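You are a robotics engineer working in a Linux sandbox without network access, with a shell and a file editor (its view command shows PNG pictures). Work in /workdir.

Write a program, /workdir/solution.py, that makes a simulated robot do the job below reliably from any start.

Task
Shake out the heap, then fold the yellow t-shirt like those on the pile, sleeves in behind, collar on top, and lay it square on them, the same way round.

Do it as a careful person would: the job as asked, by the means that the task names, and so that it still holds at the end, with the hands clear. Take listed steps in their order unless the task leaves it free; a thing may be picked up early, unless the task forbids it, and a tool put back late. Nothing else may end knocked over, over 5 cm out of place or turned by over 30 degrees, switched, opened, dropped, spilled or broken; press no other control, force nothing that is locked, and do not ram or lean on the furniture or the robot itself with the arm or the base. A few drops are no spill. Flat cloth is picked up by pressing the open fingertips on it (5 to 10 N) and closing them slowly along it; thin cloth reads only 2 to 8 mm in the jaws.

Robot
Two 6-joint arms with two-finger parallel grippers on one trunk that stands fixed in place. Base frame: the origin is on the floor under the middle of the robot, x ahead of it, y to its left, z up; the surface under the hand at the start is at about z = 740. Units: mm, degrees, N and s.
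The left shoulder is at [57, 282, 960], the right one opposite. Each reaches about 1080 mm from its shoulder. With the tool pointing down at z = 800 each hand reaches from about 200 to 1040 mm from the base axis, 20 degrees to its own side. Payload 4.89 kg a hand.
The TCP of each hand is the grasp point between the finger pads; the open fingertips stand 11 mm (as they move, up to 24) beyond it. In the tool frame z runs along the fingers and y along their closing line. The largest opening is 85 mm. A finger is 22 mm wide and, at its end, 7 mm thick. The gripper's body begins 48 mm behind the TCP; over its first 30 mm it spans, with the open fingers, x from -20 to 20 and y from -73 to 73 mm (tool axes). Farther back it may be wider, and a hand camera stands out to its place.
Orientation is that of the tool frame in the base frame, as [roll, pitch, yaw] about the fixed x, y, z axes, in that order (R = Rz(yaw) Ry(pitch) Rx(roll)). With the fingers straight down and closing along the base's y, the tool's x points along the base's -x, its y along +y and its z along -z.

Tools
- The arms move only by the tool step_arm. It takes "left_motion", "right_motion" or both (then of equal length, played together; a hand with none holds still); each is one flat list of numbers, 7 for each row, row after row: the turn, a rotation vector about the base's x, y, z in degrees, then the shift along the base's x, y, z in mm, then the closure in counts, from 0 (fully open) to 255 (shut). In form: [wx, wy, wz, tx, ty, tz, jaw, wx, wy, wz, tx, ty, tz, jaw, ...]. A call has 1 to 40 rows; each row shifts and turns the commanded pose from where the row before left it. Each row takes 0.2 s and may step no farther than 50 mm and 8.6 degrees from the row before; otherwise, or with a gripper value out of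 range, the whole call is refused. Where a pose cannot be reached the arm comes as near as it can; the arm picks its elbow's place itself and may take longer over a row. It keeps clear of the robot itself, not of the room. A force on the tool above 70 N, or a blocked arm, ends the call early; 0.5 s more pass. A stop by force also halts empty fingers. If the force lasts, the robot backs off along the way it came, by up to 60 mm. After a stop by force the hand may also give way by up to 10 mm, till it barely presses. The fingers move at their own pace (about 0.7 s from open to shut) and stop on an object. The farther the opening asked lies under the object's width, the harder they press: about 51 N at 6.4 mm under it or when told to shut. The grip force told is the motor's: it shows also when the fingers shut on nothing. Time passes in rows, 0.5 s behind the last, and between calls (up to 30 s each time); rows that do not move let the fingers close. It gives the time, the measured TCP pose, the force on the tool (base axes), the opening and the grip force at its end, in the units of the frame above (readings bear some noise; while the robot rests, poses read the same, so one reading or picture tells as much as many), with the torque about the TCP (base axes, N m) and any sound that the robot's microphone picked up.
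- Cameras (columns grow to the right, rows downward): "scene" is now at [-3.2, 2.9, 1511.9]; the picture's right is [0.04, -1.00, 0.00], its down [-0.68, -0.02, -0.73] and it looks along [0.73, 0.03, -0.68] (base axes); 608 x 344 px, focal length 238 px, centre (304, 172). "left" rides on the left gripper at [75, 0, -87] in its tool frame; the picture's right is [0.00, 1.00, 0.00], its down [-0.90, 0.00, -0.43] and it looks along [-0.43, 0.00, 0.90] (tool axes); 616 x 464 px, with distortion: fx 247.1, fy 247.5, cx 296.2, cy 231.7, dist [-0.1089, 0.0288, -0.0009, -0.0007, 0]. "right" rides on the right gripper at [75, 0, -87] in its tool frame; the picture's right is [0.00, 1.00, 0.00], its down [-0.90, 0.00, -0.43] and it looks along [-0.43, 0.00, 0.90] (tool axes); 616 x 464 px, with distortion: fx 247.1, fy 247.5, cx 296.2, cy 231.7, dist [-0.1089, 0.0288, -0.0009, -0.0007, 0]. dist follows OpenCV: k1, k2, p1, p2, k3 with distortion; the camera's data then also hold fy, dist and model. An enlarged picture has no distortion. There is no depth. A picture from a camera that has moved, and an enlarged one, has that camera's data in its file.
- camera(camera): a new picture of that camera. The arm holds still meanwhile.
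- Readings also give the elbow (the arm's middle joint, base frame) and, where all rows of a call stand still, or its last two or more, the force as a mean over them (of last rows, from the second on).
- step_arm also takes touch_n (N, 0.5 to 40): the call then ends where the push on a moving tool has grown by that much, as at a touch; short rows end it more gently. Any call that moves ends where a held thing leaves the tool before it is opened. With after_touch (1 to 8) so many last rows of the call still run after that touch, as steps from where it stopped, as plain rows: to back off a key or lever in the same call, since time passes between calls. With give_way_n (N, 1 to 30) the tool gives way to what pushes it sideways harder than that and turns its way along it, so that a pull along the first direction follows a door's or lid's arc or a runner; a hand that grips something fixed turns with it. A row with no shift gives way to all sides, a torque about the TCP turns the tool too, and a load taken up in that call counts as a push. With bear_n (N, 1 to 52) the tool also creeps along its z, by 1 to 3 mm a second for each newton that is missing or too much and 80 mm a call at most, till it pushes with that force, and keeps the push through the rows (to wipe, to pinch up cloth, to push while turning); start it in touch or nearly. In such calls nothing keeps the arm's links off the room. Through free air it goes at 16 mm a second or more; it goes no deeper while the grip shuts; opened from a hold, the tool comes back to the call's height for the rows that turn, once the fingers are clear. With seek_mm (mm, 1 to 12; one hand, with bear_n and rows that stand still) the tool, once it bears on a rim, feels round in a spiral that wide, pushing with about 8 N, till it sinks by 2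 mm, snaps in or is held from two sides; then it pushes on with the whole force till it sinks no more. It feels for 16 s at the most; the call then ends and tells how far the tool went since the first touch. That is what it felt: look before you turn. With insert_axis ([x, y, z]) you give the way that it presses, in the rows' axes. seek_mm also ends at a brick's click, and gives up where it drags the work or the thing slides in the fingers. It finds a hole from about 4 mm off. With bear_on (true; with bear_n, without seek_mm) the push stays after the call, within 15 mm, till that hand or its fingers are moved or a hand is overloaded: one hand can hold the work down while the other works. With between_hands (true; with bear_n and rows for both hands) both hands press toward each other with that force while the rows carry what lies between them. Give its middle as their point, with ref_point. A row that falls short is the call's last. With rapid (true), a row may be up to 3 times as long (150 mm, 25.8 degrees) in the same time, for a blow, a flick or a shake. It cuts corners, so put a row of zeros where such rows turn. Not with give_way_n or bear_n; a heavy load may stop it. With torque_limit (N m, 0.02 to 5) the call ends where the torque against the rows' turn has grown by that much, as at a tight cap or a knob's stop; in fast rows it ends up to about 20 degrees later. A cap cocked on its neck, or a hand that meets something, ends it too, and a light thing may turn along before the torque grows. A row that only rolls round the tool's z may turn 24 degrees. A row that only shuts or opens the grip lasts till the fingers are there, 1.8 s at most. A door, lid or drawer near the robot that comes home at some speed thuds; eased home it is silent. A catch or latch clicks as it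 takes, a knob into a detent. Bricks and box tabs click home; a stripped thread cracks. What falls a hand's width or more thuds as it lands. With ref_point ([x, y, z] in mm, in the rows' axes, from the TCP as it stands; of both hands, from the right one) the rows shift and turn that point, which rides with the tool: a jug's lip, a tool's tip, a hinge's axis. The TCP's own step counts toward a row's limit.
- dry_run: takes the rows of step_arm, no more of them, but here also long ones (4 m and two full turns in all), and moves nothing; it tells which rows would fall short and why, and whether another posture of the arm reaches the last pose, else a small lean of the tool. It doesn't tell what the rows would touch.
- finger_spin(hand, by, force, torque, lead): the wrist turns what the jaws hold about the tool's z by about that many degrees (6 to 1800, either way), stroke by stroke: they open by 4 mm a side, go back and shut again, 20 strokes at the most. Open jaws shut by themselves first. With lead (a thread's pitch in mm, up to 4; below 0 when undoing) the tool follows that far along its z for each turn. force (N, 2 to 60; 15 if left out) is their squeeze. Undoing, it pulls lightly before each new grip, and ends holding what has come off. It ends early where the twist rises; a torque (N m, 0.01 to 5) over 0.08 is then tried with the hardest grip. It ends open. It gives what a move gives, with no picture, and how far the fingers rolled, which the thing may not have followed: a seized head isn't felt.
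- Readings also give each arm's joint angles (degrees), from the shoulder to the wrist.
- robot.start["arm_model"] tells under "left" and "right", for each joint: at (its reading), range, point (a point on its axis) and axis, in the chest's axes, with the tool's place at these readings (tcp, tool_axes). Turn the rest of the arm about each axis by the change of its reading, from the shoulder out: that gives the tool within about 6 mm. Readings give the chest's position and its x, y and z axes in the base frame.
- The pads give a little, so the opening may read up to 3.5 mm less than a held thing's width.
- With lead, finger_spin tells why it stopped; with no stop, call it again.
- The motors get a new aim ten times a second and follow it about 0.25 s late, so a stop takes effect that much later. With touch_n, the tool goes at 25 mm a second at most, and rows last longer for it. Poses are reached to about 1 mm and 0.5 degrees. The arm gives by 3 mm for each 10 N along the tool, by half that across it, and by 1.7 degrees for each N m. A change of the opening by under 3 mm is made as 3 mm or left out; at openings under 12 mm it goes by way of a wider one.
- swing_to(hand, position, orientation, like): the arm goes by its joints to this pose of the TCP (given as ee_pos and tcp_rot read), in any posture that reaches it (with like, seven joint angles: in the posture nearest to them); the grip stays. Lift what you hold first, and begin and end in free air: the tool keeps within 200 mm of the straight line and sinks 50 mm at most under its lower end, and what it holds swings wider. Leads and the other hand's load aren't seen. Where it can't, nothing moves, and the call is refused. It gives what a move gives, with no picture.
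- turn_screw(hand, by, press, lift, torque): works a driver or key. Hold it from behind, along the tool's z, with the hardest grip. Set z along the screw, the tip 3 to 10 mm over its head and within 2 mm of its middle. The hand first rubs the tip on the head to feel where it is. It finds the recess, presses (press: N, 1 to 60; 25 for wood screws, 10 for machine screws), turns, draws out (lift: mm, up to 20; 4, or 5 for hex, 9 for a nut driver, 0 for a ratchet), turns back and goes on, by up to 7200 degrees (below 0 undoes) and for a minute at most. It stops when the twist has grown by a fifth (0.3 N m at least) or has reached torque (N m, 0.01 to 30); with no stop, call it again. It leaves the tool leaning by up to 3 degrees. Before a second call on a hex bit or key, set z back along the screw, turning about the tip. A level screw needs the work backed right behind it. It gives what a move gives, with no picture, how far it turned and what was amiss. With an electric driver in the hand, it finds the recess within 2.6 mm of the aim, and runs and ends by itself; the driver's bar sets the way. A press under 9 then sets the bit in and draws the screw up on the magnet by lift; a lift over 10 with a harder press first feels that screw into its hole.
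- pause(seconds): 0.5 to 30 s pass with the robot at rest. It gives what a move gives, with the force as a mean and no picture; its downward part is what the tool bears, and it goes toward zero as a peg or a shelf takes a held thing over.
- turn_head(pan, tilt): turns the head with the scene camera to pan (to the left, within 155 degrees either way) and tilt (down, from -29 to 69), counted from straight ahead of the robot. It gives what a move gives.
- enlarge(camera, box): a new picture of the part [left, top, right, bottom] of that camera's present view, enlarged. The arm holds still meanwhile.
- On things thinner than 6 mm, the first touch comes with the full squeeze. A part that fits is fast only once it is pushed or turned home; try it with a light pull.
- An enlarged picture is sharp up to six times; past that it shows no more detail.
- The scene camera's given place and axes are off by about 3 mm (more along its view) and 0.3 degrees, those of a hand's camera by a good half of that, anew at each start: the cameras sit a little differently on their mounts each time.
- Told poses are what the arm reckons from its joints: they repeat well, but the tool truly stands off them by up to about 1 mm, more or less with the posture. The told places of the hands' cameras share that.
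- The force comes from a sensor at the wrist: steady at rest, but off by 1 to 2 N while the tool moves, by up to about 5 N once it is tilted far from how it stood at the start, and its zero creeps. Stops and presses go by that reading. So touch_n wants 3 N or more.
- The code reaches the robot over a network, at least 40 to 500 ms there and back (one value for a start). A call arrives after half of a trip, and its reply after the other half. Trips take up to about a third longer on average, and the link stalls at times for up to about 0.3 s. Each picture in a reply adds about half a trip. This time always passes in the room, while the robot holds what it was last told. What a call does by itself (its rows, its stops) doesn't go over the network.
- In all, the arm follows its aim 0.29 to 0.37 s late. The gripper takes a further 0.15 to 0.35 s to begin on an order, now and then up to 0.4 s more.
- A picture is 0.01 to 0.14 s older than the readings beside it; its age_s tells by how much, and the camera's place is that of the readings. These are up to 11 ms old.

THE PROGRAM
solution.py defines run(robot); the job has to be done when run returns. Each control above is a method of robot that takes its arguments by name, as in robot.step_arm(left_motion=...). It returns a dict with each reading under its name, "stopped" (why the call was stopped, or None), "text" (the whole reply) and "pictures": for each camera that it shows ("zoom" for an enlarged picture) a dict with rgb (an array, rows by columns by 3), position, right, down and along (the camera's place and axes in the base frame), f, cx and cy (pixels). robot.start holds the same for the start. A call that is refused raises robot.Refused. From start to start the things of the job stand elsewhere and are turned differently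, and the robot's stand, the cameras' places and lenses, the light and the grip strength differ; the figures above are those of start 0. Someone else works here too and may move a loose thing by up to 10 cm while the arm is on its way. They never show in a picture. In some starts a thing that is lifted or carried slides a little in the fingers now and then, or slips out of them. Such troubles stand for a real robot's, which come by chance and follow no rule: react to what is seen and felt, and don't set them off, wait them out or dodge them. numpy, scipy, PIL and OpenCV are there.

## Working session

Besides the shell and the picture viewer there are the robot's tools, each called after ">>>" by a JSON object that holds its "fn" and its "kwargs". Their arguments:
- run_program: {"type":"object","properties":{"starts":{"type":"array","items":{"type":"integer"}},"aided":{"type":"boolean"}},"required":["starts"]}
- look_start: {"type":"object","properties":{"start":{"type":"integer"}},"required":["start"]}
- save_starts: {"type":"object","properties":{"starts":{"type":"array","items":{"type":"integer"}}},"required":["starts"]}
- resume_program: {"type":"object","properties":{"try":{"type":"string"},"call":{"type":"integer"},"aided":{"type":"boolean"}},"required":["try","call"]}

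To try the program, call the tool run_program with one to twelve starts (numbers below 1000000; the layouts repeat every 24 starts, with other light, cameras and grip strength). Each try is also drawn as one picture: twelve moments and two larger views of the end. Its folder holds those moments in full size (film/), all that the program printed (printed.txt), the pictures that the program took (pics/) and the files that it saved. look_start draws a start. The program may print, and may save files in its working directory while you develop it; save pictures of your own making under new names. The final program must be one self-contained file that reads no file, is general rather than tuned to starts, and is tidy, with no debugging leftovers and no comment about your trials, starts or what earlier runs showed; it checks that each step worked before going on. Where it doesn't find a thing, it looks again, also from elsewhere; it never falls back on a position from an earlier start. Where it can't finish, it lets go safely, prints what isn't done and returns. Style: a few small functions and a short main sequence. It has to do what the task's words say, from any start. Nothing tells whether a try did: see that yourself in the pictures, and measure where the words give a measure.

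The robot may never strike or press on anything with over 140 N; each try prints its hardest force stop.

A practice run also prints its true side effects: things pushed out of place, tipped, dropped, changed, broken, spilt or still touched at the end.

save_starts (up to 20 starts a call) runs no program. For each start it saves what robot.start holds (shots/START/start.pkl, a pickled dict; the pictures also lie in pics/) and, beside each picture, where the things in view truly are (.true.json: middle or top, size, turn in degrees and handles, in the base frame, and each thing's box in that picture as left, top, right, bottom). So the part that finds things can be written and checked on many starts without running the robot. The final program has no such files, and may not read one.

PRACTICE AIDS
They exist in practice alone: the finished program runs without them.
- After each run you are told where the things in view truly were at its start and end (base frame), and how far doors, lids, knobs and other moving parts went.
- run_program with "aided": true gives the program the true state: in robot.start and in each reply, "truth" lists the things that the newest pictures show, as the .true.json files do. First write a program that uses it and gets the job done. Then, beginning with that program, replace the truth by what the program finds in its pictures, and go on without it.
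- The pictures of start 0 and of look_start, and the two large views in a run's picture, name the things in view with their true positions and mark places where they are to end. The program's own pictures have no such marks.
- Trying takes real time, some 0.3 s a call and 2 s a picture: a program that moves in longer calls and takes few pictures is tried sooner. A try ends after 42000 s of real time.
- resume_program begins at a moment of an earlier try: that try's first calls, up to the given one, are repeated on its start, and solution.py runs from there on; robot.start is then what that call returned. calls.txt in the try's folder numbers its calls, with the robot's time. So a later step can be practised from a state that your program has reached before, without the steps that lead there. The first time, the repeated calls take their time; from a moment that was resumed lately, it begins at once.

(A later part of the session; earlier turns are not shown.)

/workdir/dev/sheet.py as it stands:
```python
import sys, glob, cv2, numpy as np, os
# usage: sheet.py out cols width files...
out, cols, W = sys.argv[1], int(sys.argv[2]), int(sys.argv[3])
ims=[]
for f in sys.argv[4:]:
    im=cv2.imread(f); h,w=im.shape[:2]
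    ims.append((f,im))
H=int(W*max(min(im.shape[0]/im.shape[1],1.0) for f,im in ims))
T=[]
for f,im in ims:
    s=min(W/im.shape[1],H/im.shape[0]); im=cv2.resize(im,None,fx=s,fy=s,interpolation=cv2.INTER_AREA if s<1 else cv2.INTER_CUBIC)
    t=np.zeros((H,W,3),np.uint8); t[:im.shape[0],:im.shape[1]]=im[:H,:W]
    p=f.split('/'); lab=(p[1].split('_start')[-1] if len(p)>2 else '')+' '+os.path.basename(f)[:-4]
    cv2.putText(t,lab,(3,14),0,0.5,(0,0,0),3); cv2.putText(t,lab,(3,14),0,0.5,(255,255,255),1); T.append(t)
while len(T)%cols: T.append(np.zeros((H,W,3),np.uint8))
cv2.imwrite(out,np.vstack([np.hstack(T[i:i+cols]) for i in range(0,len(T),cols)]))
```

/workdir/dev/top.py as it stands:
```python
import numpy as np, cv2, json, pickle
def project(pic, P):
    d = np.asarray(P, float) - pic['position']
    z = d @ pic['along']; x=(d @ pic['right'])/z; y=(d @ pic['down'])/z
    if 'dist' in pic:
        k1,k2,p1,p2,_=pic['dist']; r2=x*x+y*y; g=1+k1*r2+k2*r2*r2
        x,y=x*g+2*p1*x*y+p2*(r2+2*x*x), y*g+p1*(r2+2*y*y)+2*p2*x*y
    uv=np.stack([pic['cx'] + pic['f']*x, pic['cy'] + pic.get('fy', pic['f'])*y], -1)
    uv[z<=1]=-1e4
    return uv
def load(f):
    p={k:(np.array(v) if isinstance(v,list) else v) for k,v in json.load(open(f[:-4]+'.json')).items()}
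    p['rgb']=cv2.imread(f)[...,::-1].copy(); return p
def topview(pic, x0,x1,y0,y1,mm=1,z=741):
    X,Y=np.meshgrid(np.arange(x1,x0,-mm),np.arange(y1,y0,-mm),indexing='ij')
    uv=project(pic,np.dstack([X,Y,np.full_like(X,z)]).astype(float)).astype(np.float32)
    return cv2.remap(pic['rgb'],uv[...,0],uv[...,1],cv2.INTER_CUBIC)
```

View /workdir/runs/012_start46/film.png

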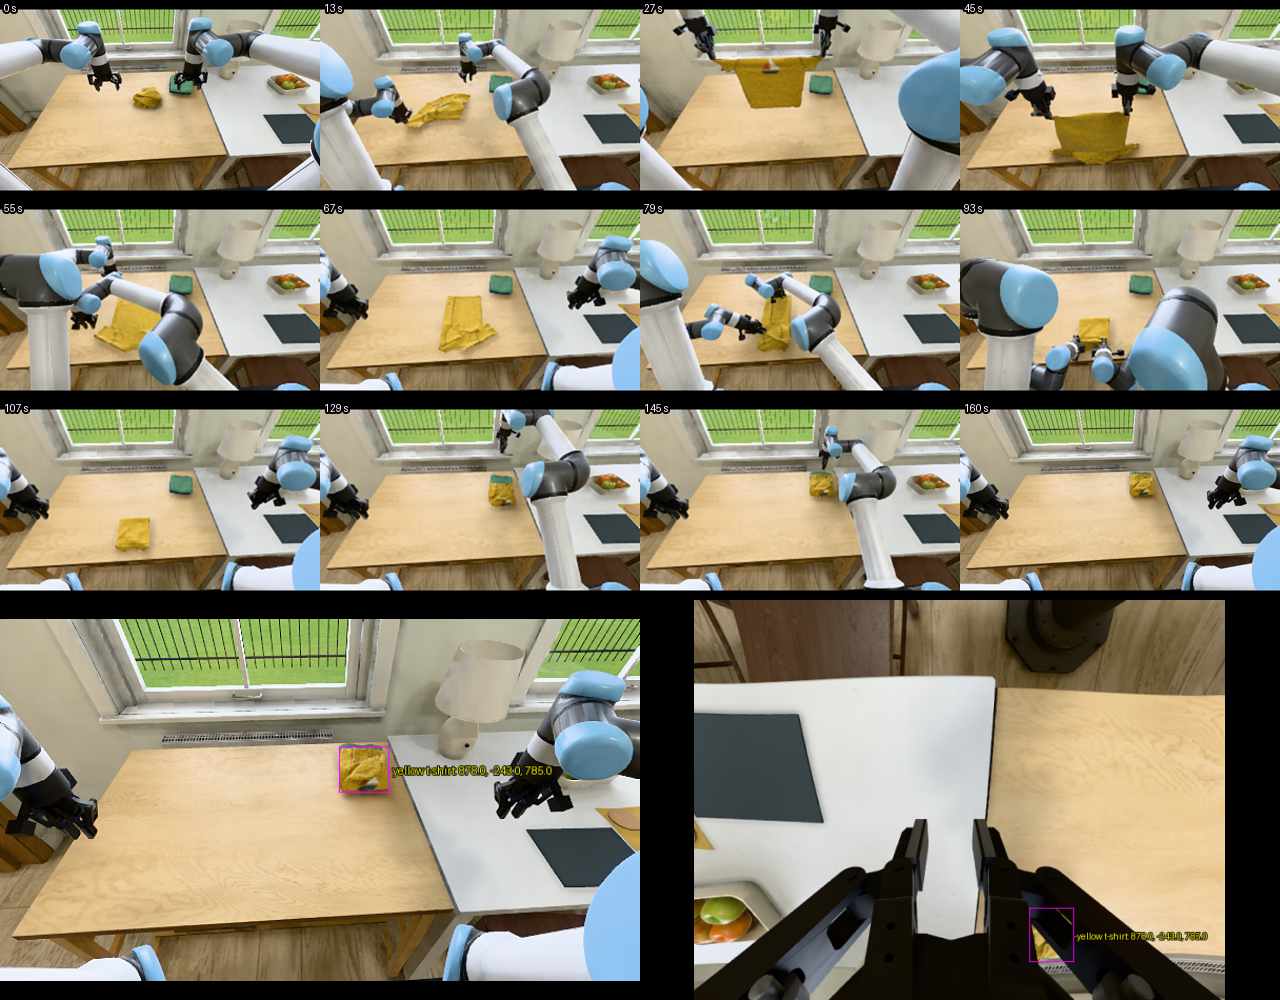

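```bash
cd /workdir; for s in 44 29 40; do echo == $s; awk '/fold_over\[16\]|fold_over\[1[5-9]\]/{f=1} f' runs/012_start$s/log.txt | grep -v "^release\|measure_pile\|^from_above\|^hover" | cut -c1-235; done
```

```text
== 44
fold_over[16] t=112.2 w=1967 | l [419, 87, 18, -93, 45, -8, 0] lean[45, -7] d[-1.2, 0.5, -3.1] F[1.3, -0.3, 1.4] gap 3.4 gf 18.5 | r [413, -43, 18, 87, 45, 3, 0] lean[44, 2] d[-1.3, -1.7, -3.5] F[2.6, -0.1, 3.5] gap 2.7 gf 56.0
  TRUTH look ABCD [[404, 63, 746], [391, -19, 748], [483, 80, 754], [489, -19, 750]] N [393, 12, 742] c [502, 18, 753] open 0.27 top 776.0 corners [[408, 114, 762], [399, -71, 762], [594, -74, 747], [599, 102, 752]]
   SHAPE ang -0.0 near 372 far 609 mid 18 length 237 width 192 span 186 fill 0.98
   pile [ 907.1 -332. ] ang 8.0 219x177 h 40.0
  TRUTH from_above ABCD [[404, 63, 746], [391, -19, 748], [483, 80, 754], [489, -19, 750]] N [393, 12, 742] c [502, 18, 753] open 0.27 top 776.0 corners [[408, 114, 762], [399, -71, 762], [594, -74, 747], [599, 102, 752]]
  PILE [914.0, -329.0, 771.0] -84.0
   pile [ 912.4 -330.8] ang 6.3 215x178 h 42.3
   shift [ 4. -2.]
   shift [2. 4.]
pinch[3] t=134.8 w=2119 | l [396, 80, 4, -90, 10, 0, 47] lean[10, 0] d[0.2, -0.0, 0.2] F[1.1, -0.2, 0.9] gap 47.5 gf 1.0 | r [394, -38, 4, 90, 10, 0, 47] lean[10, 0] d[0.2, 0.4, -0.0] F[0.9, -0.5, 1.5] gap 47.5 gf 0.3
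pinch[9] t=137.9 w=2224 | l [420, 80, 3, -90, 18, 0, 0] lean[18, 0] d[0.3, -0.8, 2.9] F[-0.5, 1.7, 11.6] gap 3.4 gf 55.8 | r [418, -38, 3, 90, 18, 0, 0] lean[18, 0] d[-0.6, 1.2, 3.7] F[-0.8, 0.3, 13.2] gap 5.3 gf 55.6
turn_onto_pile[5] t=139.8 w=2293 | l [456, 81, 92, -90, 0, 0, 0] lean[0, 0] d[-0.4, 0.6, -5.0] F[0.5, -0.7, -1.1] gap 3.4 gf 55.7 | r [456, -39, 92, 90, 0, 0, 0] lean[0, 0] d[0.4, -1.0, -4.6] F[-0.5, 0.0, -0.5] gap 4.9 gf 55.4
  TRUTH turn_onto_pile ABCD [[455, 67, 830], [455, -20, 842], [486, 80, 765], [491, -19, 760]] N [451, 14, 837] c [511, 18, 770] open 0.21 top 845.0 corners [[448, 110, 833], [442, -63, 818], [593, -74, 752], [601, 101, 760]]
turn_onto_pile[15] t=144.5 w=2425 | l [598, -305, 257, -84, 1, -8, 0] lean[2, -10] d[-0.8, 0.5, 0.0] F[1.0, -1.0, -0.7] gap 3.4 gf 55.8 | r [611, -425, 257, 96, -1, 8, 0] lean[-1, 8] d[-0.2, 0.1, -0.1] F[-0.6, 0.2, -0.7] gap 4.9 gf 55.
turn_onto_pile[15] t=148.4 w=2547 | l [817, -281, 58, -84, -44, -13, 0] lean[1, -54] d[-0.1, -0.6, 2.0] F[-0.1, -4.9, 0.8] gap 3.4 gf 55.7 | r [830, -400, 58, 96, -46, 3, 0] lean[-28, 3] d[-0.9, 0.3, 0.6] F[-2.1, 2.7, -0.1] gap 4.9 gf 
  TRUTH from_above ABCD [[828, -296, 812], [845, -370, 792], [746, -296, 764], [734, -383, 766]] N [833, -344, 800] c [744, -350, 768] open 0.23 top 829.0 corners [[658, -273, 763], [673, -446, 747], [849, -419, 794], [824, -259, 796]]
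  PILE [914.0, -329.0, 771.0] -84.0
   SHAPE ang 10.3 near 601 far 777 mid -486 length 176 width 165 span 165 fill 0.88
pinch[3] t=160.3 w=2661 | r [835, -341, 45, 96, -4, 0, 48] lean[-4, 0] d[0.4, 0.2, -0.0] F[-0.6, -0.7, -0.1] gap 47.5 gf 0.0
pinch[9] t=163.6 w=2755 | r [811, -344, 47, 96, -7, -1, 0] lean[-7, -1] d[-0.3, 0.6, -7.2] F[1.0, -0.9, 3.9] gap 5.7 gf 36.2
draw_home[9] t=166.3 w=2842 | r [974, -323, 58, 96, -45, -5, 0] lean[3, 0] d[-1.2, -0.1, -2.1] F[-0.7, -0.5, -0.1] gap 5.3 gf 35.7
  TRUTH from_above ABCD [[998, -282, 794], [1008, -348, 799], [888, -272, 791], [886, -367, 800]] N [995, -325, 802] c [893, -330, 792] open 0.25 top 814.0 corners [[802, -261, 778], [824, -425, 778], [1008, -393, 790], [996, -234, 785
  PILE [954.0, -326.0, 771.0] -85.0
   SHAPE ang 9.4 near 741 far 945 mid -479 length 204 width 177 span 178 fill 0.91
run[5] t=177.5 w=2959 | r [430, -470, 260, 0, 0, 0, 28] lean[0, 0] d[1.1, -0.7, 1.4] F[-0.1, -0.4, 0.3] gap 28.5 gf 0.0
== 29
fold_over[16] t=110.8 w=1869 | l [419, 171, 18, -92, 45, -7, 0] lean[39, -3] d[-1.9, 0.6, -3.4] F[0.5, -0.9, -0.5] gap 3.1 gf 46.5 | r [413, 44, 18, 88, 45, 3, 0] lean[45, 3] d[-1.3, -0.1, -3.4] F[1.1, 2.2, 2.0] gap 3.1 gf 47.1
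  TRUTH look ABCD [[402, 136, 744], [391, 71, 748], [483, 161, 752], [483, 60, 747]] N [391, 110, 742] c [500, 104, 752] open 0.26 top 776.0 corners [[393, 20, 763], [587, 7, 754], [594, 194, 762], [400, 198, 767]]
   SHAPE ang -1.3 near 371 far 607 mid 116 length 237 width 192 span 188 fill 0.97
   pile [ 845.9 -226.4] ang 13.2 218x178 h 40.0
  TRUTH from_above ABCD [[402, 136, 744], [391, 71, 748], [483, 161, 752], [483, 60, 747]] N [391, 110, 742] c [500, 104, 752] open 0.26 top 776.0 corners [[393, 20, 763], [587, 7, 754], [594, 194, 762], [400, 198, 767]]
  PILE [859.0, -230.0, 771.0] -78.0
   pile [ 857.4 -231.7] ang 13.5 217x178 h 39.0
   shift [-4. -6.]
   shift [2. 0.]
pinch[3] t=134.2 w=2013 | l [391, 167, 4, -91, 10, 0, 47] lean[10, 0] d[0.2, 0.9, 0.2] F[0.1, -0.6, 0.7] gap 47.2 gf 0.2 | r [394, 49, 4, 89, 10, 0, 47] lean[10, 0] d[1.0, -0.5, 0.3] F[0.3, -0.1, 0.9] gap 46.8 gf 0.2
pinch[9] t=137.0 w=2094 | l [415, 166, 3, -91, 18, 0, 0] lean[18, 0] d[0.3, -1.0, 1.4] F[-3.0, -0.8, 10.4] gap 4.3 gf 7.2 | r [418, 48, 3, 89, 18, 0, 0] lean[18, 0] d[-2.0, 1.4, 1.2] F[-2.1, 0.5, 9.0] gap 5.5 gf 34.1
turn_onto_pile[5] t=138.9 w=2174 | l [454, 166, 92, -91, 0, 0, 0] lean[0, 0] d[-0.3, 0.7, -2.8] F[-0.1, -0.7, -0.3] gap 2.3 gf 46.9 | r [451, 47, 92, 89, 0, 0, 0] lean[0, 0] d[1.2, -1.3, -3.7] F[0.9, 1.0, 0.0] gap 5.1 gf 32.0
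  TRUTH turn_onto_pile ABCD [[452, 141, 827], [453, 67, 845], [488, 157, 760], [489, 57, 764]] N [451, 111, 834] c [512, 101, 769] open 0.21 top 852.0 corners [[444, 19, 811], [595, 3, 761], [601, 189, 768], [440, 190, 826]]
turn_onto_pile[14] t=144.0 w=2349 | l [698, -208, 254, -77, 2, -8, 0] lean[2, -8] d[-0.3, 1.3, 0.1] F[0.0, -0.8, -0.9] gap 2.3 gf 46.7 | r [726, -325, 254, 103, -2, 8, 0] lean[-2, 8] d[0.3, 1.9, 0.9] F[0.1, 0.3, 0.1] gap 5.1 gf 31.8
turn_onto_pile[12] t=147.4 w=2464 | l [912, -157, 55, -77, -42, -18, 0] lean[8, -52] d[0.4, 0.3, 0.6] F[1.0, -2.4, -0.8] gap 2.3 gf 46.6 | r [940, -273, 55, 103, -46, -3, 0] lean[-4, 4] d[-0.8, 1.0, 0.9] F[-1.6, 2.0, 3.3] gap 5.1 gf 32
  TRUTH from_above ABCD [[921, -181, 804], [959, -238, 794], [832, -190, 798], [853, -288, 800]] N [929, -205, 804] c [840, -245, 797] open 0.26 top 821.0 corners [[732, -190, 797], [787, -360, 784], [975, -286, 796], [919, -136, 790]]
  PILE [859.0, -230.0, 771.0] -78.0
   SHAPE ang 14.6 near 652 far 874 mid -444 length 222 width 189 span 191 fill 0.87
   SHAPE ang 14.6 near 652 far 874 mid -444 length 222 width 189 span 191 fill 0.87
pinch[3] t=162.5 w=2639 | r [937, -214, 42, 103, -4, -1, 48] lean[-1, 0] d[-0.1, -0.9, 0.4] F[-0.2, -0.1, 0.9] gap 48.0 gf 0.3
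pinch[9] t=165.2 w=2721 | r [914, -220, 43, 103, -7, -2, 0] lean[-6, -1] d[2.0, 1.2, 0.4] F[4.1, 0.1, 8.1] gap 5.1 gf 20.5
one_hand[9] t=168.0 w=2812 | r [712, -267, 244, 103, 0, 0, 0] lean[0, 0] d[-2.0, -0.5, -5.2] F[0.5, -0.2, 0.1] gap 3.9 gf 46.5
  TRUTH one_hand ABCD [[695, -237, 991], [731, -283, 1002], [703, -218, 895], [711, -312, 876]] N [708, -262, 990] c [705, -268, 886] open 0.09 top 1003.0 corners [[661, -197, 839], [720, -361, 818], [767, -321, 947], [717, -185, 923]]
one_hand[9] t=171.3 w=2900 | r [919, -217, 55, 103, -44, -11, 0] lean[-4, -1] d[-0.4, 0.1, -0.2] F[-0.4, -0.5, 0.6] gap 3.9 gf 47.2
  TRUTH from_above ABCD [[920, -182, 803], [957, -246, 804], [826, -184, 801], [829, -282, 801]] N [933, -206, 804] c [829, -236, 799] open 0.25 top 825.0 corners [[731, -172, 798], [774, -345, 791], [962, -264, 789], [917, -129, 789]]
  PILE [859.0, -230.0, 771.0] -78.0
run[5] t=181.0 w=2985 | r [430, -470, 260, 0, 0, 0, 28] lean[1, 0] d[0.7, -0.7, -0.3] F[0.2, 0.0, 0.6] gap 28.1 gf 0.1
== 40
fold_over[16] t=96.7 w=1740 | l [415, 172, 18, -93, 45, -7, 0] lean[39, -3] d[-1.8, 0.2, -3.7] F[-1.2, 0.1, 0.1] gap 3.3 gf 45.2 | r [409, 44, 18, 87, 45, 3, 0] lean[45, 3] d[-1.3, -0.5, -4.3] F[0.2, 1.8, 0.4] gap 3.3 gf 45.0
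  TRUTH look ABCD [[395, 149, 746], [399, 77, 751], [486, 179, 751], [481, 58, 749]] N [395, 91, 742] c [501, 105, 753] open 0.26 top 776.0 corners [[396, 21, 766], [590, 12, 754], [597, 187, 760], [397, 198, 761]]
   SHAPE ang -1.9 near 369 far 605 mid 124 length 236 width 187 span 182 fill 0.97
   pile [ 861. -232.] ang -0.0 222x176 h 40.0
  TRUTH from_above ABCD [[395, 149, 746], [399, 77, 751], [486, 179, 751], [481, 58, 749]] N [395, 91, 742] c [501, 105, 753] open 0.26 top 776.0 corners [[396, 21, 766], [590, 12, 754], [597, 187, 760], [397, 198, 761]]
  PILE [869.0, -237.0, 771.0] -91.0
   pile [ 868.3 -238.3] ang -1.2 214x176 h 41.8
   shift [ 0. -4.]
   shift [0. 2.]
pinch[3] t=114.3 w=1875 | l [396, 169, 4, -92, 10, 0, 47] lean[10, 0] d[0.0, 0.2, 0.6] F[-0.3, 0.1, 0.7] gap 47.3 gf 0.2 | r [391, 51, 4, 88, 10, 0, 47] lean[10, 0] d[0.5, 0.0, 0.4] F[0.5, 0.9, 0.4] gap 47.5 gf 0.0
pinch[9] t=117.5 w=1983 | l [419, 168, 3, -92, 18, -1, 0] lean[18, -1] d[0.3, -0.5, 2.0] F[-2.8, 0.1, 10.5] gap 4.0 gf 44.4 | r [415, 50, 3, 88, 18, -1, 0] lean[18, -1] d[-0.3, 0.8, 2.6] F[-2.4, 0.1, 10.7] gap 5.9 gf 35.5
turn_onto_pile[5] t=119.2 w=2034 | l [456, 169, 92, -92, 0, 0, 0] lean[0, 0] d[-0.4, 0.2, -3.1] F[0.1, -0.1, -0.4] gap 3.5 gf 44.8 | r [452, 48, 92, 88, 0, 0, 0] lean[0, 0] d[0.2, -1.0, -4.7] F[0.0, 0.1, -0.1] gap 5.3 gf 32.2
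  TRUTH turn_onto_pile ABCD [[454, 148, 839], [448, 75, 832], [486, 177, 759], [486, 57, 761]] N [436, 89, 824] c [511, 104, 768] open 0.2 top 845.0 corners [[450, 17, 840], [593, 13, 750], [599, 187, 756], [452, 192, 840]]
turn_onto_pile[14] t=123.8 w=2155 | l [641, -173, 256, -91, 0, -8, 0] lean[0, -8] d[-0.1, 1.0, 0.4] F[0.1, -0.1, -0.6] gap 3.5 gf 44.4 | r [638, -294, 256, 89, 0, 8, 0] lean[0, 8] d[-0.2, 0.1, 0.5] F[0.2, 0.6, 0.3] gap 5.3 gf 31.7
turn_onto_pile[12] t=128.2 w=2304 | l [859, -178, 58, -91, -45, -7, 0] lean[-1, -40] d[-0.2, -1.5, 0.1] F[0.4, -1.8, -1.7] gap 3.5 gf 45.1 | r [857, -298, 58, 89, -45, 9, 0] lean[-21, 12] d[-0.5, 0.5, 0.5] F[-1.4, 0.0, 2.0] gap 5.3 gf 
  TRUTH from_above ABCD [[876, -197, 806], [870, -265, 794], [746, -180, 778], [746, -287, 793]] N [853, -256, 796] c [764, -241, 780] open 0.24 top 811.0 corners [[684, -158, 754], [698, -334, 750], [878, -323, 787], [877, -150, 785]]
  PILE [869.0, -237.0, 771.0] -91.0
   SHAPE ang -0.2 near 699 far 885 mid -239 length 186 width 171 span 174 fill 0.93
pinch[3] t=139.0 w=2404 | r [875, -242, 46, 89, -4, 0, 26] lean[-4, 0] d[0.2, 0.1, 0.1] F[0.0, 0.0, 0.4] gap 25.3 gf 0.1
pinch[6] t=141.0 w=2457 | r [862, -242, 46, 89, -7, 0, 0] lean[-7, 0] d[1.4, 0.6, -2.9] F[2.7, 0.8, 9.0] gap 2.4 gf 44.8
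draw_home[6] t=143.3 w=2519 | r [953, -239, 58, 89, -45, 1, 0] lean[0, 10] d[-1.9, -0.9, -4.9] F[-1.0, -0.1, -0.3] gap 2.4 gf 44.6
  TRUTH from_above ABCD [[948, -189, 793], [954, -259, 796], [810, -186, 791], [823, -291, 802]] N [927, -253, 793] c [833, -244, 789] open 0.27 top 813.0 corners [[740, -169, 770], [760, -341, 773], [957, -326, 791], [939, -138, 784]]
  PILE [913.0, -235.0, 771.0] -87.0
   SHAPE ang 3.3 near 736 far 948 mid -290 length 212 width 178 span 177 fill 0.91
run[5] t=152.1 w=2603 | r [430, -470, 260, 0, 0, 0, 28] lean[0, 0] d[0.8, 0.2, 0.1] F[0.0, 0.3, -0.1] gap 28.4 gf 0.0
```

```bash
cd /workdir; for s in 27 34; do echo == $s; awk '/fold_over\[16\]|fold_over\[1[5-9]\]/{f=1} f' runs/012_start$s/log.txt | grep -v "^release\|measure_pile\|^from_above\|^hover\|pile \|PILE\|from_above" | cut -c1-225 | head -24; done; for s in 27 34 44 29 40; do ls runs/012_start$s/pics | grep png | tr '\n' ' ' | cut -c1-700; echo; done
```

```text
== 27
fold_over[16] t=114.9 w=1884 | l [417, 78, 18, -92, 45, -7, 0] lean[45, -7] d[-1.2, -0.3, -3.0] F[-0.3, -2.3, 0.9] gap 2.8 gf 61.1 | r [411, -51, 18, 88, 45, 3, 0] lean[45, 3] d[-1.5, -0.7, -2.9] F[1.3, -1.8, 1.4] gap 2.8 gf 
  TRUTH look ABCD [[399, 55, 747], [399, -25, 748], [481, 63, 751], [485, -30, 746]] N [392, 15, 742] c [502, 9, 752] open 0.27 top 781.0 corners [[395, -73, 746], [589, -90, 752], [594, 93, 762], [402, 106, 758]]
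   SHAPE ang -2.5 near 375 far 614 mid 33 length 239 width 196 span 190 fill 0.97
   shift [-2. -2.]
   shift [ 0. -2.]
pinch[3] t=138.7 w=2029 | l [398, 76, 4, -93, 10, 0, 47] lean[10, -1] d[0.4, -0.9, -0.4] F[0.1, -0.2, 0.9] gap 46.8 gf 0.5 | r [394, -48, 4, 87, 10, 0, 47] lean[10, 0] d[-0.5, 1.0, 0.4] F[0.5, -0.5, 0.6] gap 47.3 gf 0.0
pinch[9] t=142.1 w=2129 | l [421, 75, 3, -93, 18, -1, 0] lean[18, -1] d[-1.2, -0.4, 1.7] F[-2.6, -1.2, 9.5] gap 5.6 gf 9.8 | r [418, -49, 3, 87, 18, -1, 0] lean[18, 0] d[0.3, 0.6, 1.8] F[-1.9, -0.6, 9.2] gap 5.9 gf 16.9
turn_onto_pile[5] t=144.2 w=2208 | l [459, 75, 94, -93, 0, 0, 0] lean[0, 0] d[0.4, 0.1, -3.4] F[-0.3, -0.5, 0.2] gap 5.3 gf 8.5 | r [453, -52, 94, 87, 0, 0, 0] lean[0, 0] d[-0.5, -1.2, -3.4] F[-0.4, 1.1, -0.1] gap 4.8 gf 60.8
turn_onto_pile[6] t=147.3 w=2310 | l [422, 76, 19, -93, 40, -2, 0] lean[40, -2] d[0.2, -0.0, 0.4] F[-0.5, -2.0, 0.9] gap 5.3 gf 9.0 | r [416, -50, 19, 87, 40, -2, 0] lean[40, -2] d[-0.3, 0.3, -0.1] F[1.9, -1.6, 0.8] gap 4.5 g
let_go[1] t=148.6 w=2353 | l [422, 76, 19, -93, 40, -2, 0] lean[40, -2] d[-0.0, -0.1, 0.2] F[-0.8, -1.9, 0.9] gap 5.3 gf 8.5 | r [416, -50, 19, 87, 40, -2, 0] lean[40, -2] d[0.3, -0.1, -0.3] F[1.8, -1.6, 0.7] gap 4.5 gf 61.0
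  TRUTH look ABCD [[410, 57, 747], [410, -27, 750], [487, 62, 752], [489, -31, 746]] N [399, 13, 742] c [508, 8, 752] open 0.28 top 782.0 corners [[402, -74, 749], [598, -90, 758], [599, 92, 760], [412, 104, 762]]
   SHAPE ang -2.5 near 387 far 619 mid 30 length 232 width 197 span 192 fill 0.97
   shift [-2.  0.]
   shift [-4.  0.]
pinch[3] t=172.5 w=2508 | l [409, 75, 4, -92, 10, 0, 47] lean[10, -1] d[0.3, -1.3, 0.1] F[-0.3, -0.3, 1.0] gap 47.3 gf 0.1 | r [402, -48, 4, 88, 10, 0, 47] lean[10, 0] d[0.1, 1.6, -0.2] F[0.1, -0.8, 1.0] gap 47.6 gf 0.5
pinch[9] t=176.3 w=2632 | l [433, 74, 3, -92, 18, -1, 0] lean[18, -1] d[-1.3, -0.7, 2.3] F[-3.2, -0.8, 10.0] gap 7.3 gf 11.6 | r [425, -49, 3, 88, 18, -1, 0] lean[18, 0] d[-0.4, -0.1, 1.7] F[-3.0, -0.1, 9.9] gap 7.6 gf 24.2
turn_onto_pile[5] t=179.1 w=2733 | l [467, 74, 90, -92, 0, 0, 0] lean[0, 0] d[0.4, 0.9, -3.3] F[-0.3, -1.4, -0.3] gap 4.5 gf 60.3 | r [461, -53, 90, 88, 0, 0, 0] lean[0, 0] d[0.6, -0.2, -3.5] F[-0.1, 1.8, -0.9] gap 5.9 gf 16.
turn_onto_pile[6] t=182.1 w=2820 | l [431, 76, 18, -92, 40, -2, 0] lean[40, -2] d[0.6, 0.0, 0.6] F[-0.4, -2.5, 0.8] gap 3.9 gf 61.0 | r [426, -52, 18, 88, 40, -2, 0] lean[40, -2] d[0.2, -0.1, 0.8] F[1.0, -1.0, 1.3] gap 5.9 gf
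let_go[1] t=183.4 w=2857 | l [432, 76, 19, -92, 40, -2, 0] lean[40, -2] d[-0.2, -0.2, -0.4] F[-0.1, -2.5, 0.8] gap 3.9 gf 60.8 | r [426, -52, 19, 88, 40, -2, 0] lean[40, -2] d[-0.2, 0.4, -0.7] F[1.2, -1.1, 1.2] gap 5.9 gf 16.
  TRUTH look ABCD [[415, 56, 757], [413, -29, 752], [489, 64, 752], [491, -30, 746]] N [401, 9, 742] c [511, 9, 752] open 0.27 top 782.0 corners [[406, -76, 749], [601, -88, 757], [600, 94, 760], [416, 106, 762]]
   SHAPE ang -2.4 near 389 far 617 mid 31 length 228 width 198 span 192 fill 0.98
   shift [-2.  0.]
   shift [0. 2.]
pinch[3] t=208.8 w=3025 | l [411, 75, 4, -92, 10, 0, 47] lean[10, -1] d[-0.3, -0.7, -0.2] F[-0.4, -0.9, 1.7] gap 47.3 gf 0.4 | r [408, -47, 4, 88, 10, 0, 47] lean[10, 0] d[-0.8, 0.6, -0.4] F[0.1, -0.2, 1.4] gap 47.6 gf 0.3
== 34
fold_over[16] t=108.9 w=1877 | l [414, 70, 18, -92, 45, -7, 0] lean[45, -7] d[-0.9, 0.2, -3.5] F[1.0, -0.8, -0.4] gap 3.1 gf 52.9 | r [411, -56, 18, 88, 45, 4, 0] lean[45, 4] d[-1.0, -1.1, -3.1] F[-0.5, 0.6, 4.6] gap 2.9 gf 5
  TRUTH look ABCD [[394, 45, 746], [395, -31, 745], [477, 59, 749], [476, -40, 746]] N [386, 2, 742] c [497, 6, 752] open 0.27 top 777.0 corners [[394, 97, 761], [396, -82, 749], [594, -87, 761], [588, 100, 755]]
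   SHAPE ang 1.1 near 365 far 607 mid -4 length 242 width 192 span 188 fill 0.98
   shift [4. 0.]
   shift [6. 0.]
pinch[3] t=131.5 w=2012 | l [388, 68, 4, -89, 10, 0, 47] lean[10, 0] d[-0.4, 0.3, 1.0] F[-0.2, -0.5, 1.0] gap 47.3 gf 0.1 | r [393, -56, 4, 91, 10, 0, 47] lean[10, 0] d[-0.6, 0.2, 0.7] F[-0.6, 0.1, 1.7] gap 46.8 gf 0.3
pinch[9] t=134.7 w=2097 | l [412, 68, 3, -89, 18, 0, 0] lean[18, 0] d[0.0, -0.6, 2.3] F[-2.1, -1.2, 9.4] gap 4.8 gf 34.1 | r [416, -56, 3, 91, 18, 0, 0] lean[19, 0] d[1.4, 1.1, 3.4] F[2.1, 0.3, 12.7] gap 6.0 gf 37.7
turn_onto_pile[5] t=136.6 w=2170 | l [451, 71, 95, -89, 0, 0, 0] lean[0, 0] d[0.4, 0.7, -4.0] F[-0.5, -1.6, -0.2] gap 4.3 gf 32.8 | r [454, -56, 95, 91, 0, 0, 0] lean[-1, 0] d[-1.9, -1.2, -4.4] F[-0.2, 0.9, -0.4] gap 5.3 gf 3
turn_onto_pile[6] t=139.1 w=2259 | l [413, 70, 19, -89, 40, 1, 0] lean[40, 1] d[-0.3, -0.3, 0.4] F[0.8, -1.0, -0.7] gap 4.3 gf 32.1 | r [416, -56, 19, 91, 40, 1, 0] lean[40, 1] d[0.7, 0.1, 0.2] F[-1.0, 0.9, 3.5] gap 5.3 gf 34
let_go[1] t=140.1 w=2293 | l [413, 70, 19, -89, 40, 1, 0] lean[40, 0] d[0.3, -0.2, -0.4] F[0.5, -1.2, -0.2] gap 4.3 gf 32.6 | r [417, -56, 19, 91, 40, 1, 0] lean[40, 1] d[-0.1, 0.2, -0.6] F[-0.9, 0.6, 4.1] gap 5.3 gf 33.9
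  TRUTH look ABCD [[403, 47, 751], [406, -31, 746], [478, 60, 749], [478, -41, 746]] N [392, -3, 742] c [501, 7, 752] open 0.28 top 777.0 corners [[400, 92, 768], [404, -84, 759], [601, -84, 756], [591, 102, 763]]
   SHAPE ang 1.4 near 381 far 615 mid -4 length 234 width 193 span 188 fill 0.97
   shift [-2. -2.]
   shift [-4. -4.]
pinch[3] t=161.6 w=2449 | l [398, 67, 4, -89, 10, 0, 47] lean[10, -1] d[-0.1, -0.2, -0.1] F[0.4, -0.2, 1.1] gap 47.3 gf 0.7 | r [399, -59, 4, 91, 10, 0, 47] lean[10, 1] d[0.0, 0.9, -0.4] F[0.3, -0.1, 2.0] gap 46.8 gf 0.0
pinch[9] t=164.4 w=2545 | l [421, 68, 3, -89, 18, 0, 0] lean[19, 0] d[-0.2, -0.5, 2.7] F[-3.4, -0.7, 10.9] gap 6.5 gf 39.9 | r [422, -58, 3, 91, 18, 0, 0] lean[18, 0] d[-0.0, 0.8, 3.1] F[-2.5, -0.4, 14.6] gap 5.3 gf 48.6
turn_onto_pile[5] t=166.2 w=2617 | l [457, 70, 91, -89, 0, 0, 0] lean[0, 0] d[0.2, 0.4, -4.0] F[0.1, -1.3, 0.0] gap 6.0 gf 37.3 | r [460, -59, 91, 91, 0, 0, 0] lean[0, 0] d[-0.1, -0.5, -4.7] F[0.1, 1.2, -0.3] gap 4.8 gf 52.4
turn_onto_pile[6] t=168.8 w=2709 | l [420, 69, 18, -89, 40, 1, 0] lean[40, 1] d[-0.0, 0.2, 0.5] F[1.2, -1.0, -0.8] gap 5.5 gf 36.1 | r [423, -60, 18, 91, 40, 1, 0] lean[40, 1] d[-0.3, 0.8, 0.8] F[-0.7, 1.1, 4.1] gap 4.8 gf 53
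let_go[1] t=170.0 w=2751 | l [420, 69, 19, -89, 40, 1, 0] lean[40, 1] d[-0.0, -0.3, -1.3] F[0.7, -0.9, -0.3] gap 5.5 gf 36.1 | r [423, -59, 19, 91, 40, 1, 0] lean[40, 1] d[0.3, -1.1, -0.8] F[-0.7, 1.4, 4.1] gap 4.8 gf 53.1
  TRUTH look ABCD [[409, 51, 747], [411, -30, 745], [481, 62, 749], [480, -39, 747]] N [391, 1, 744] c [503, 8, 751] open 0.28 top 775.0 corners [[407, 97, 766], [402, -78, 755], [602, -84, 756], [594, 103, 762]]
   SHAPE ang 1.3 near 381 far 614 mid -5 length 233 width 194 span 189 fill 0.98
   shift [0. 0.]
   shift [0. 2.]
pinch[3] t=190.9 w=2887 | l [400, 66, 4, -89, 10, 0, 47] lean[10, 0] d[0.4, 0.6, 0.1] F[0.4, -0.1, 0.4] gap 46.8 gf 0.3 | r [403, -56, 4, 91, 10, 0, 47] lean[10, 0] d[-0.6, 0.1, 0.7] F[0.1, -0.1, 1.4] gap 47.5 gf 0.6
000_left.png 000_right.png 000_scene.png 002_zoom.png 003_zoom.png 004_zoom.png 007_left.png 012_zoom.png 013_zoom.png 016_right.png 028_zoom.png 030_zoom.png 032_left.png 033_right.png 043_zoom.png 044_zoom.png 047_left.png 048_right.png 056_zoom.png 057_zoom.png 060_right.png 061_left.png 069_zoom.png 070_zoom.png 073_left.png 074_right.png 082_zoom.png 083_zoom.png 084_zoom.png 090_right.png 094_left.png 095_right.png 100_zoom.png 106_zoom.png 107_zoom.png 108_zoom.png 115_right.png 118_left.png 119_right.png 124_zoom.png 130_zoom.png 131_zoom.png 132_zoom.png 138_right.png 141_left.png 142_right.png 147_zoom.png 153_zoom.png 154_zoom.png 155_zoom.png 160_right.png 164_left.png 165_right.

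000_left.png 000_right.png 000_scene.png 002_zoom.png 003_zoom.png 004_zoom.png 007_left.png 012_zoom.png 013_zoom.png 015_right.png 027_zoom.png 028_zoom.png 031_left.png 032_right.png 041_zoom.png 042_zoom.png 045_left.png 046_right.png 053_zoom.png 054_zoom.png 057_right.png 058_left.png 066_zoom.png 068_zoom.png 070_left.png 071_right.png 079_zoom.png 080_zoom.png 081_zoom.png 088_right.png 092_left.png 093_right.png 098_zoom.png 104_zoom.png 105_zoom.png 106_zoom.png 112_right.png 115_left.png 116_right.png 121_zoom.png 127_zoom.png 128_zoom.png 129_zoom.png 135_right.png 138_left.png 139_right.png 144_zoom.png 149_zoom.png 150_zoom.png 152_zoom.png 157_right.png 161_left.png 162_right.

000_left.png 000_right.png 000_scene.png 002_zoom.png 003_zoom.png 004_zoom.png 007_left.png 012_zoom.png 013_zoom.png 015_right.png 028_zoom.png 029_zoom.png 031_left.png 032_right.png 042_zoom.png 043_zoom.png 046_left.png 047_right.png 055_zoom.png 056_zoom.png 058_right.png 059_left.png 068_zoom.png 069_zoom.png 071_left.png 072_right.png 080_zoom.png 081_zoom.png 082_zoom.png 089_right.png 093_left.png 094_right.png 099_zoom.png 107_right.png 116_right.png 

000_left.png 000_right.png 000_scene.png 002_zoom.png 003_zoom.png 004_zoom.png 006_left.png 011_zoom.png 013_zoom.png 015_right.png 027_zoom.png 028_zoom.png 031_left.png 032_right.png 041_zoom.png 042_zoom.png 045_left.png 046_right.png 054_zoom.png 055_zoom.png 058_right.png 059_left.png 067_zoom.png 068_zoom.png 070_left.png 071_right.png 079_zoom.png 080_zoom.png 082_zoom.png 088_right.png 092_left.png 093_right.png 098_zoom.png 106_right.png 112_zoom.png 118_right.png 

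000_left.png 000_right.png 000_scene.png 002_zoom.png 003_zoom.png 004_zoom.png 006_left.png 011_zoom.png 012_zoom.png 015_right.png 027_zoom.png 028_zoom.png 031_left.png 032_right.png 041_zoom.png 042_zoom.png 045_left.png 046_right.png 053_zoom.png 054_zoom.png 057_right.png 058_left.png 066_zoom.png 067_zoom.png 069_left.png 070_right.png 078_zoom.png 079_zoom.png 080_zoom.png 086_right.png 090_left.png 091_right.png 096_zoom.png 104_right.png 113_right.png 
```

```bash
cd /workdir; python3 dev/td.py dev/s.png 3 170 1.4 790 runs/012_start46/pics/104_right.png,830,-235 runs/012_start44/pics/107_right.png,800,-335 runs/012_start40/pics/104_right.png,810,-235 runs/012_start46/pics/123_right.png,930,-240 runs/012_start44/pics/116_right.png,920,-330 runs/012_start40/pics/113_right.png,870,-235 runs/012_start29/pics/106_right.png,859,-230 runs/012_start29/pics/118_right.png,859,-230 runs/012_start29/pics/088_right.png,859,-230; python3 dev/sheet.py dev/s2.png 3 500 runs/012_start27/pics/100_zoom.png runs/012_start34/pics/098_zoom.png runs/012_start46/pics/096_zoom.png runs/012_start44/pics/099_zoom.png runs/012_start29/pics/098_zoom.png runs/012_start40/pics/096_zoom.png
```

```text
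(no output)
```

View /workdir/dev/s.png

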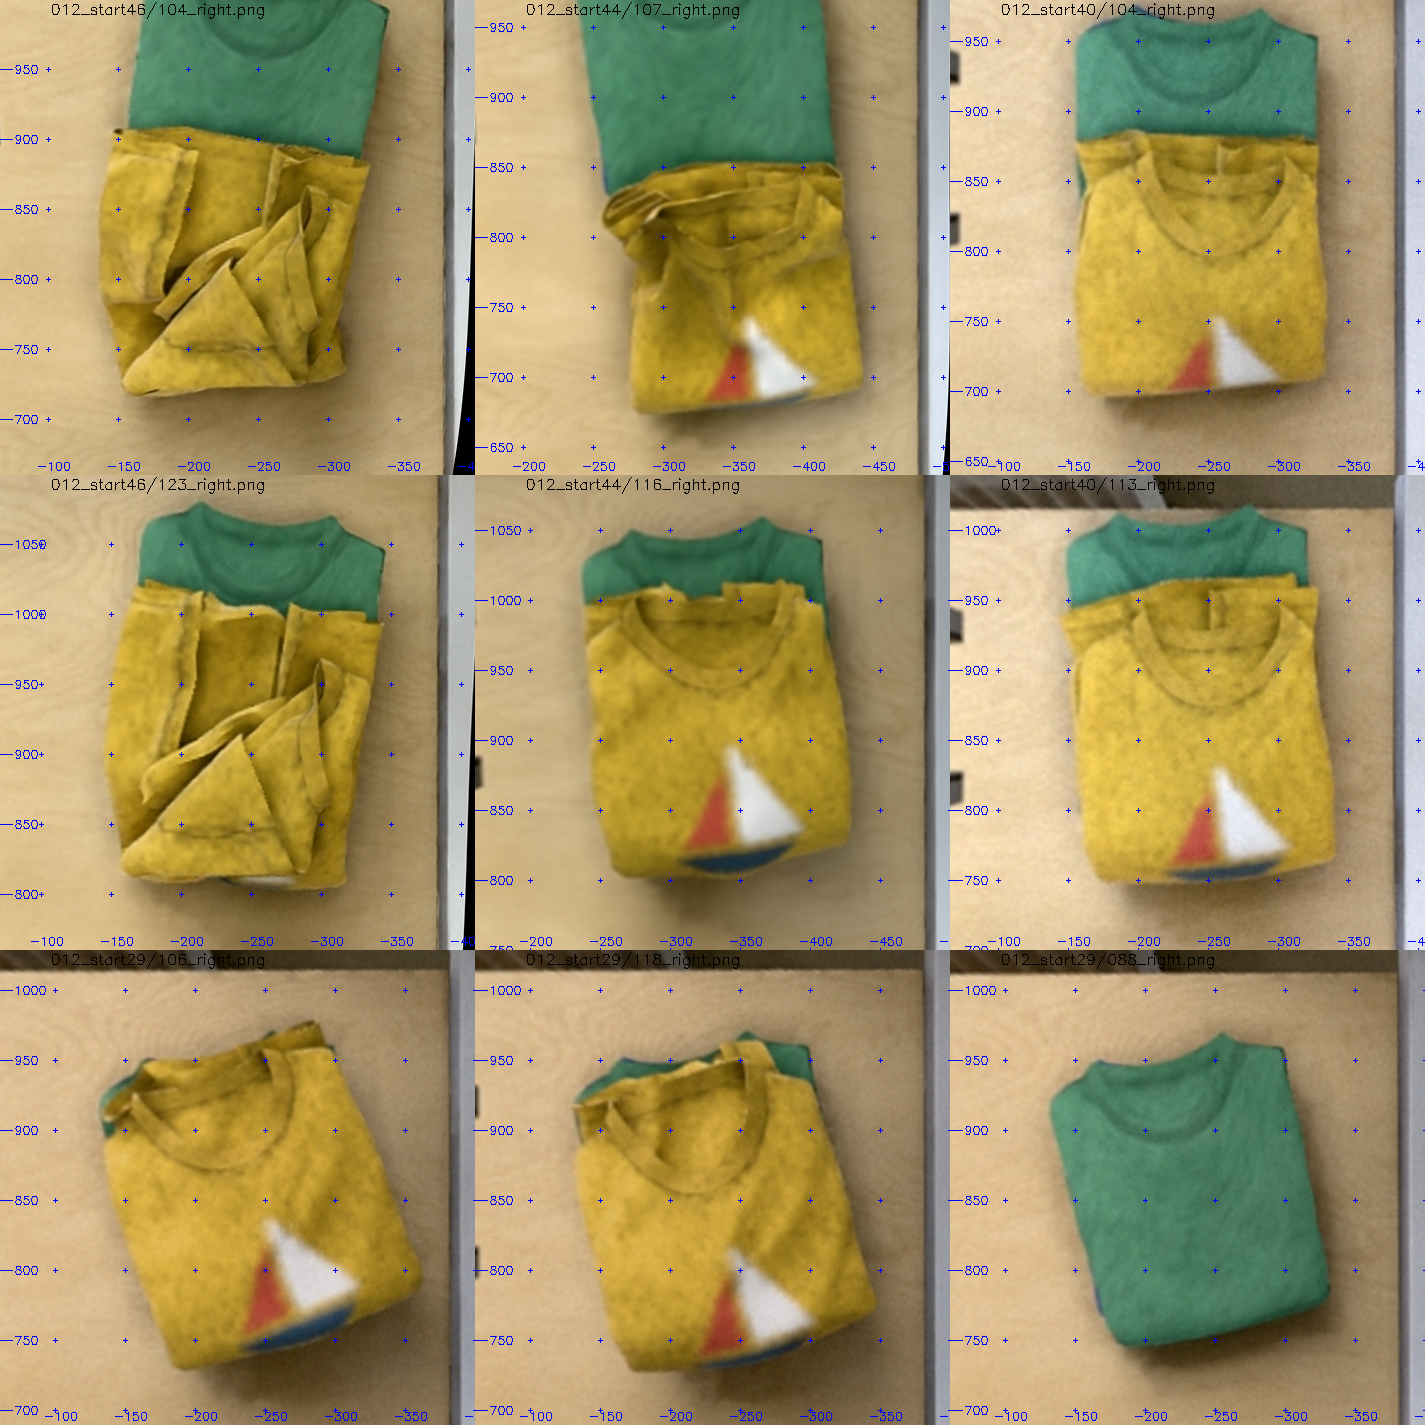

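View /workdir/dev/s2.png

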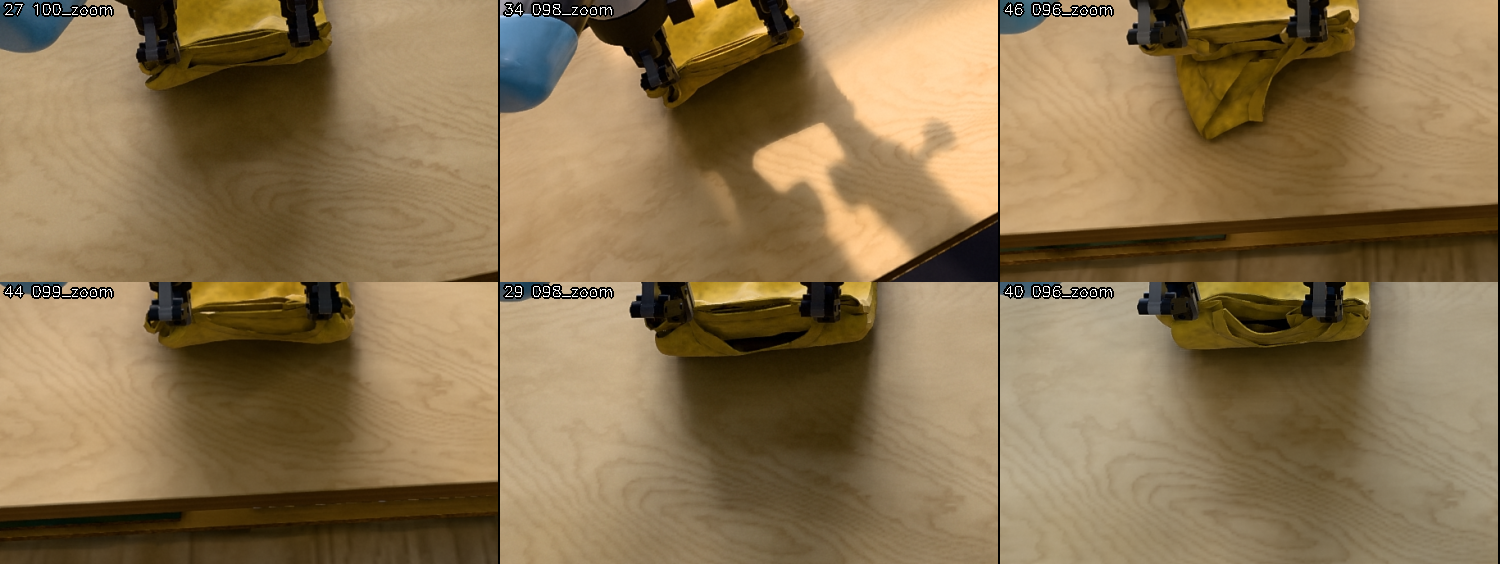

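```bash
cd /workdir; python3 dev/sheet.py dev/s2.png 3 500 runs/012_start29/pics/112_zoom.png runs/012_start46/pics/090_left.png runs/012_start46/pics/079_zoom.png; python3 dev/td.py dev/s.png 3 150 1.6 745 runs/012_start46/pics/067_zoom.png,480,110 runs/012_start46/pics/079_zoom.png,480,110 runs/012_start46/pics/090_left.png,430,130 runs/012_start40/pics/079_zoom.png,480,110 runs/012_start27/pics/083_zoom.png,480,10 runs/012_start44/pics/081_zoom.png,480,10; python3 - <<'E'
import cv2,numpy as np
a=cv2.imread('/workdir/dev/s.png');b=cv2.imread('/workdir/dev/s2.png');b=cv2.resize(b,(a.shape[1],int(b.shape[0]*a.shape[1]/b.shape[1])))
cv2.imwrite('/workdir/dev/s.png',np.vstack([b,a]))
E
sed -n 1,200p dev/mock.py | head -70
```

```text
"""Kinematic stand-in: checks row limits and reach, replays canned pictures/truth."""
import sys, pickle, numpy as np
sys.path.insert(0,'/workdir/dev')
from kin import ik
from scipy.spatial.transform import Rotation as Rot
class Refused(Exception): pass
class Mock:
    Refused = Refused
    def __init__(s, start):
        s.start = pickle.load(open(f'/workdir/shots/{start}/start.pkl','rb')); s.t=0; s.calls=0
        s.P={h:(np.array(s.start[h+'_ee_pos']),Rot.from_euler('xyz',s.start[h+'_tcp_rot'],degrees=True)) for h in('left','right')}
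        s.gap={'left':85,'right':85}; s.verbose=True; s.j6={'left':0,'right':0}
    def reply(s, stopped=None):
        r=dict(s.start); r.update(time=round(s.t,1),stopped=stopped,pictures={},text='head pan, tilt')
        for h,(p,R) in s.P.items():
            r[h+'_ee_pos']=p.round(1).tolist(); r[h+'_tcp_rot']=R.as_euler('xyz',degrees=True).tolist(); r[h+'_finger_gap']=max(3.,s.gap[h])
        return r
    def step_arm(s,left_motion=None,right_motion=None,**kw):
        s.calls+=1; M={h:np.array(m).reshape(-1,7) for h,m in(('left',left_motion),('right',right_motion)) if m is not None}
        n={len(m) for m in M.values()}; assert len(n)==1, n; n=n.pop(); assert 1<=n<=40
        k=3 if kw.get('rapid') else 1; worst={}; stopped=None
        for i in range(n):
            for h,m in M.items():
                r=m[i]
                if np.linalg.norm(r[:3])>8.6*k or np.linalg.norm(r[3:6])>50*k or not 0<=r[6]<=255: raise Refused(f'row {i} {h} {r}')
                p,R=s.P[h]; s.P[h]=p,R=p+r[3:6],Rot.from_rotvec(r[:3],degrees=True)*R; s.gap[h]=85*(1-r[6]/255)
                mg,j,_=ik(h,p,R)
                if mg<0 or abs(j['j6'])>172 or abs(j['j6']-s.j6[h])>100 or j['j5']>168 or j['j5']<12 or j['el']>150: worst[h]=(i,p.round(),round(mg),{a:round(b) for a,b in (j or {}).items()})
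                if j: s.j6[h]=j['j6']
            s.t+=0.2; s.moved()
            if kw.get('touch_n') and s.touched(i,n): stopped='touch'; break
        s.t+=0.8
        if worst and s.verbose: print('  REACH call',s.calls,worst)
        return s.reply(stopped)
    def moved(s): pass
    def touched(s,i,n): return i>=n//2
    def dry_run(s,**k): return {'text':'dry'}
```

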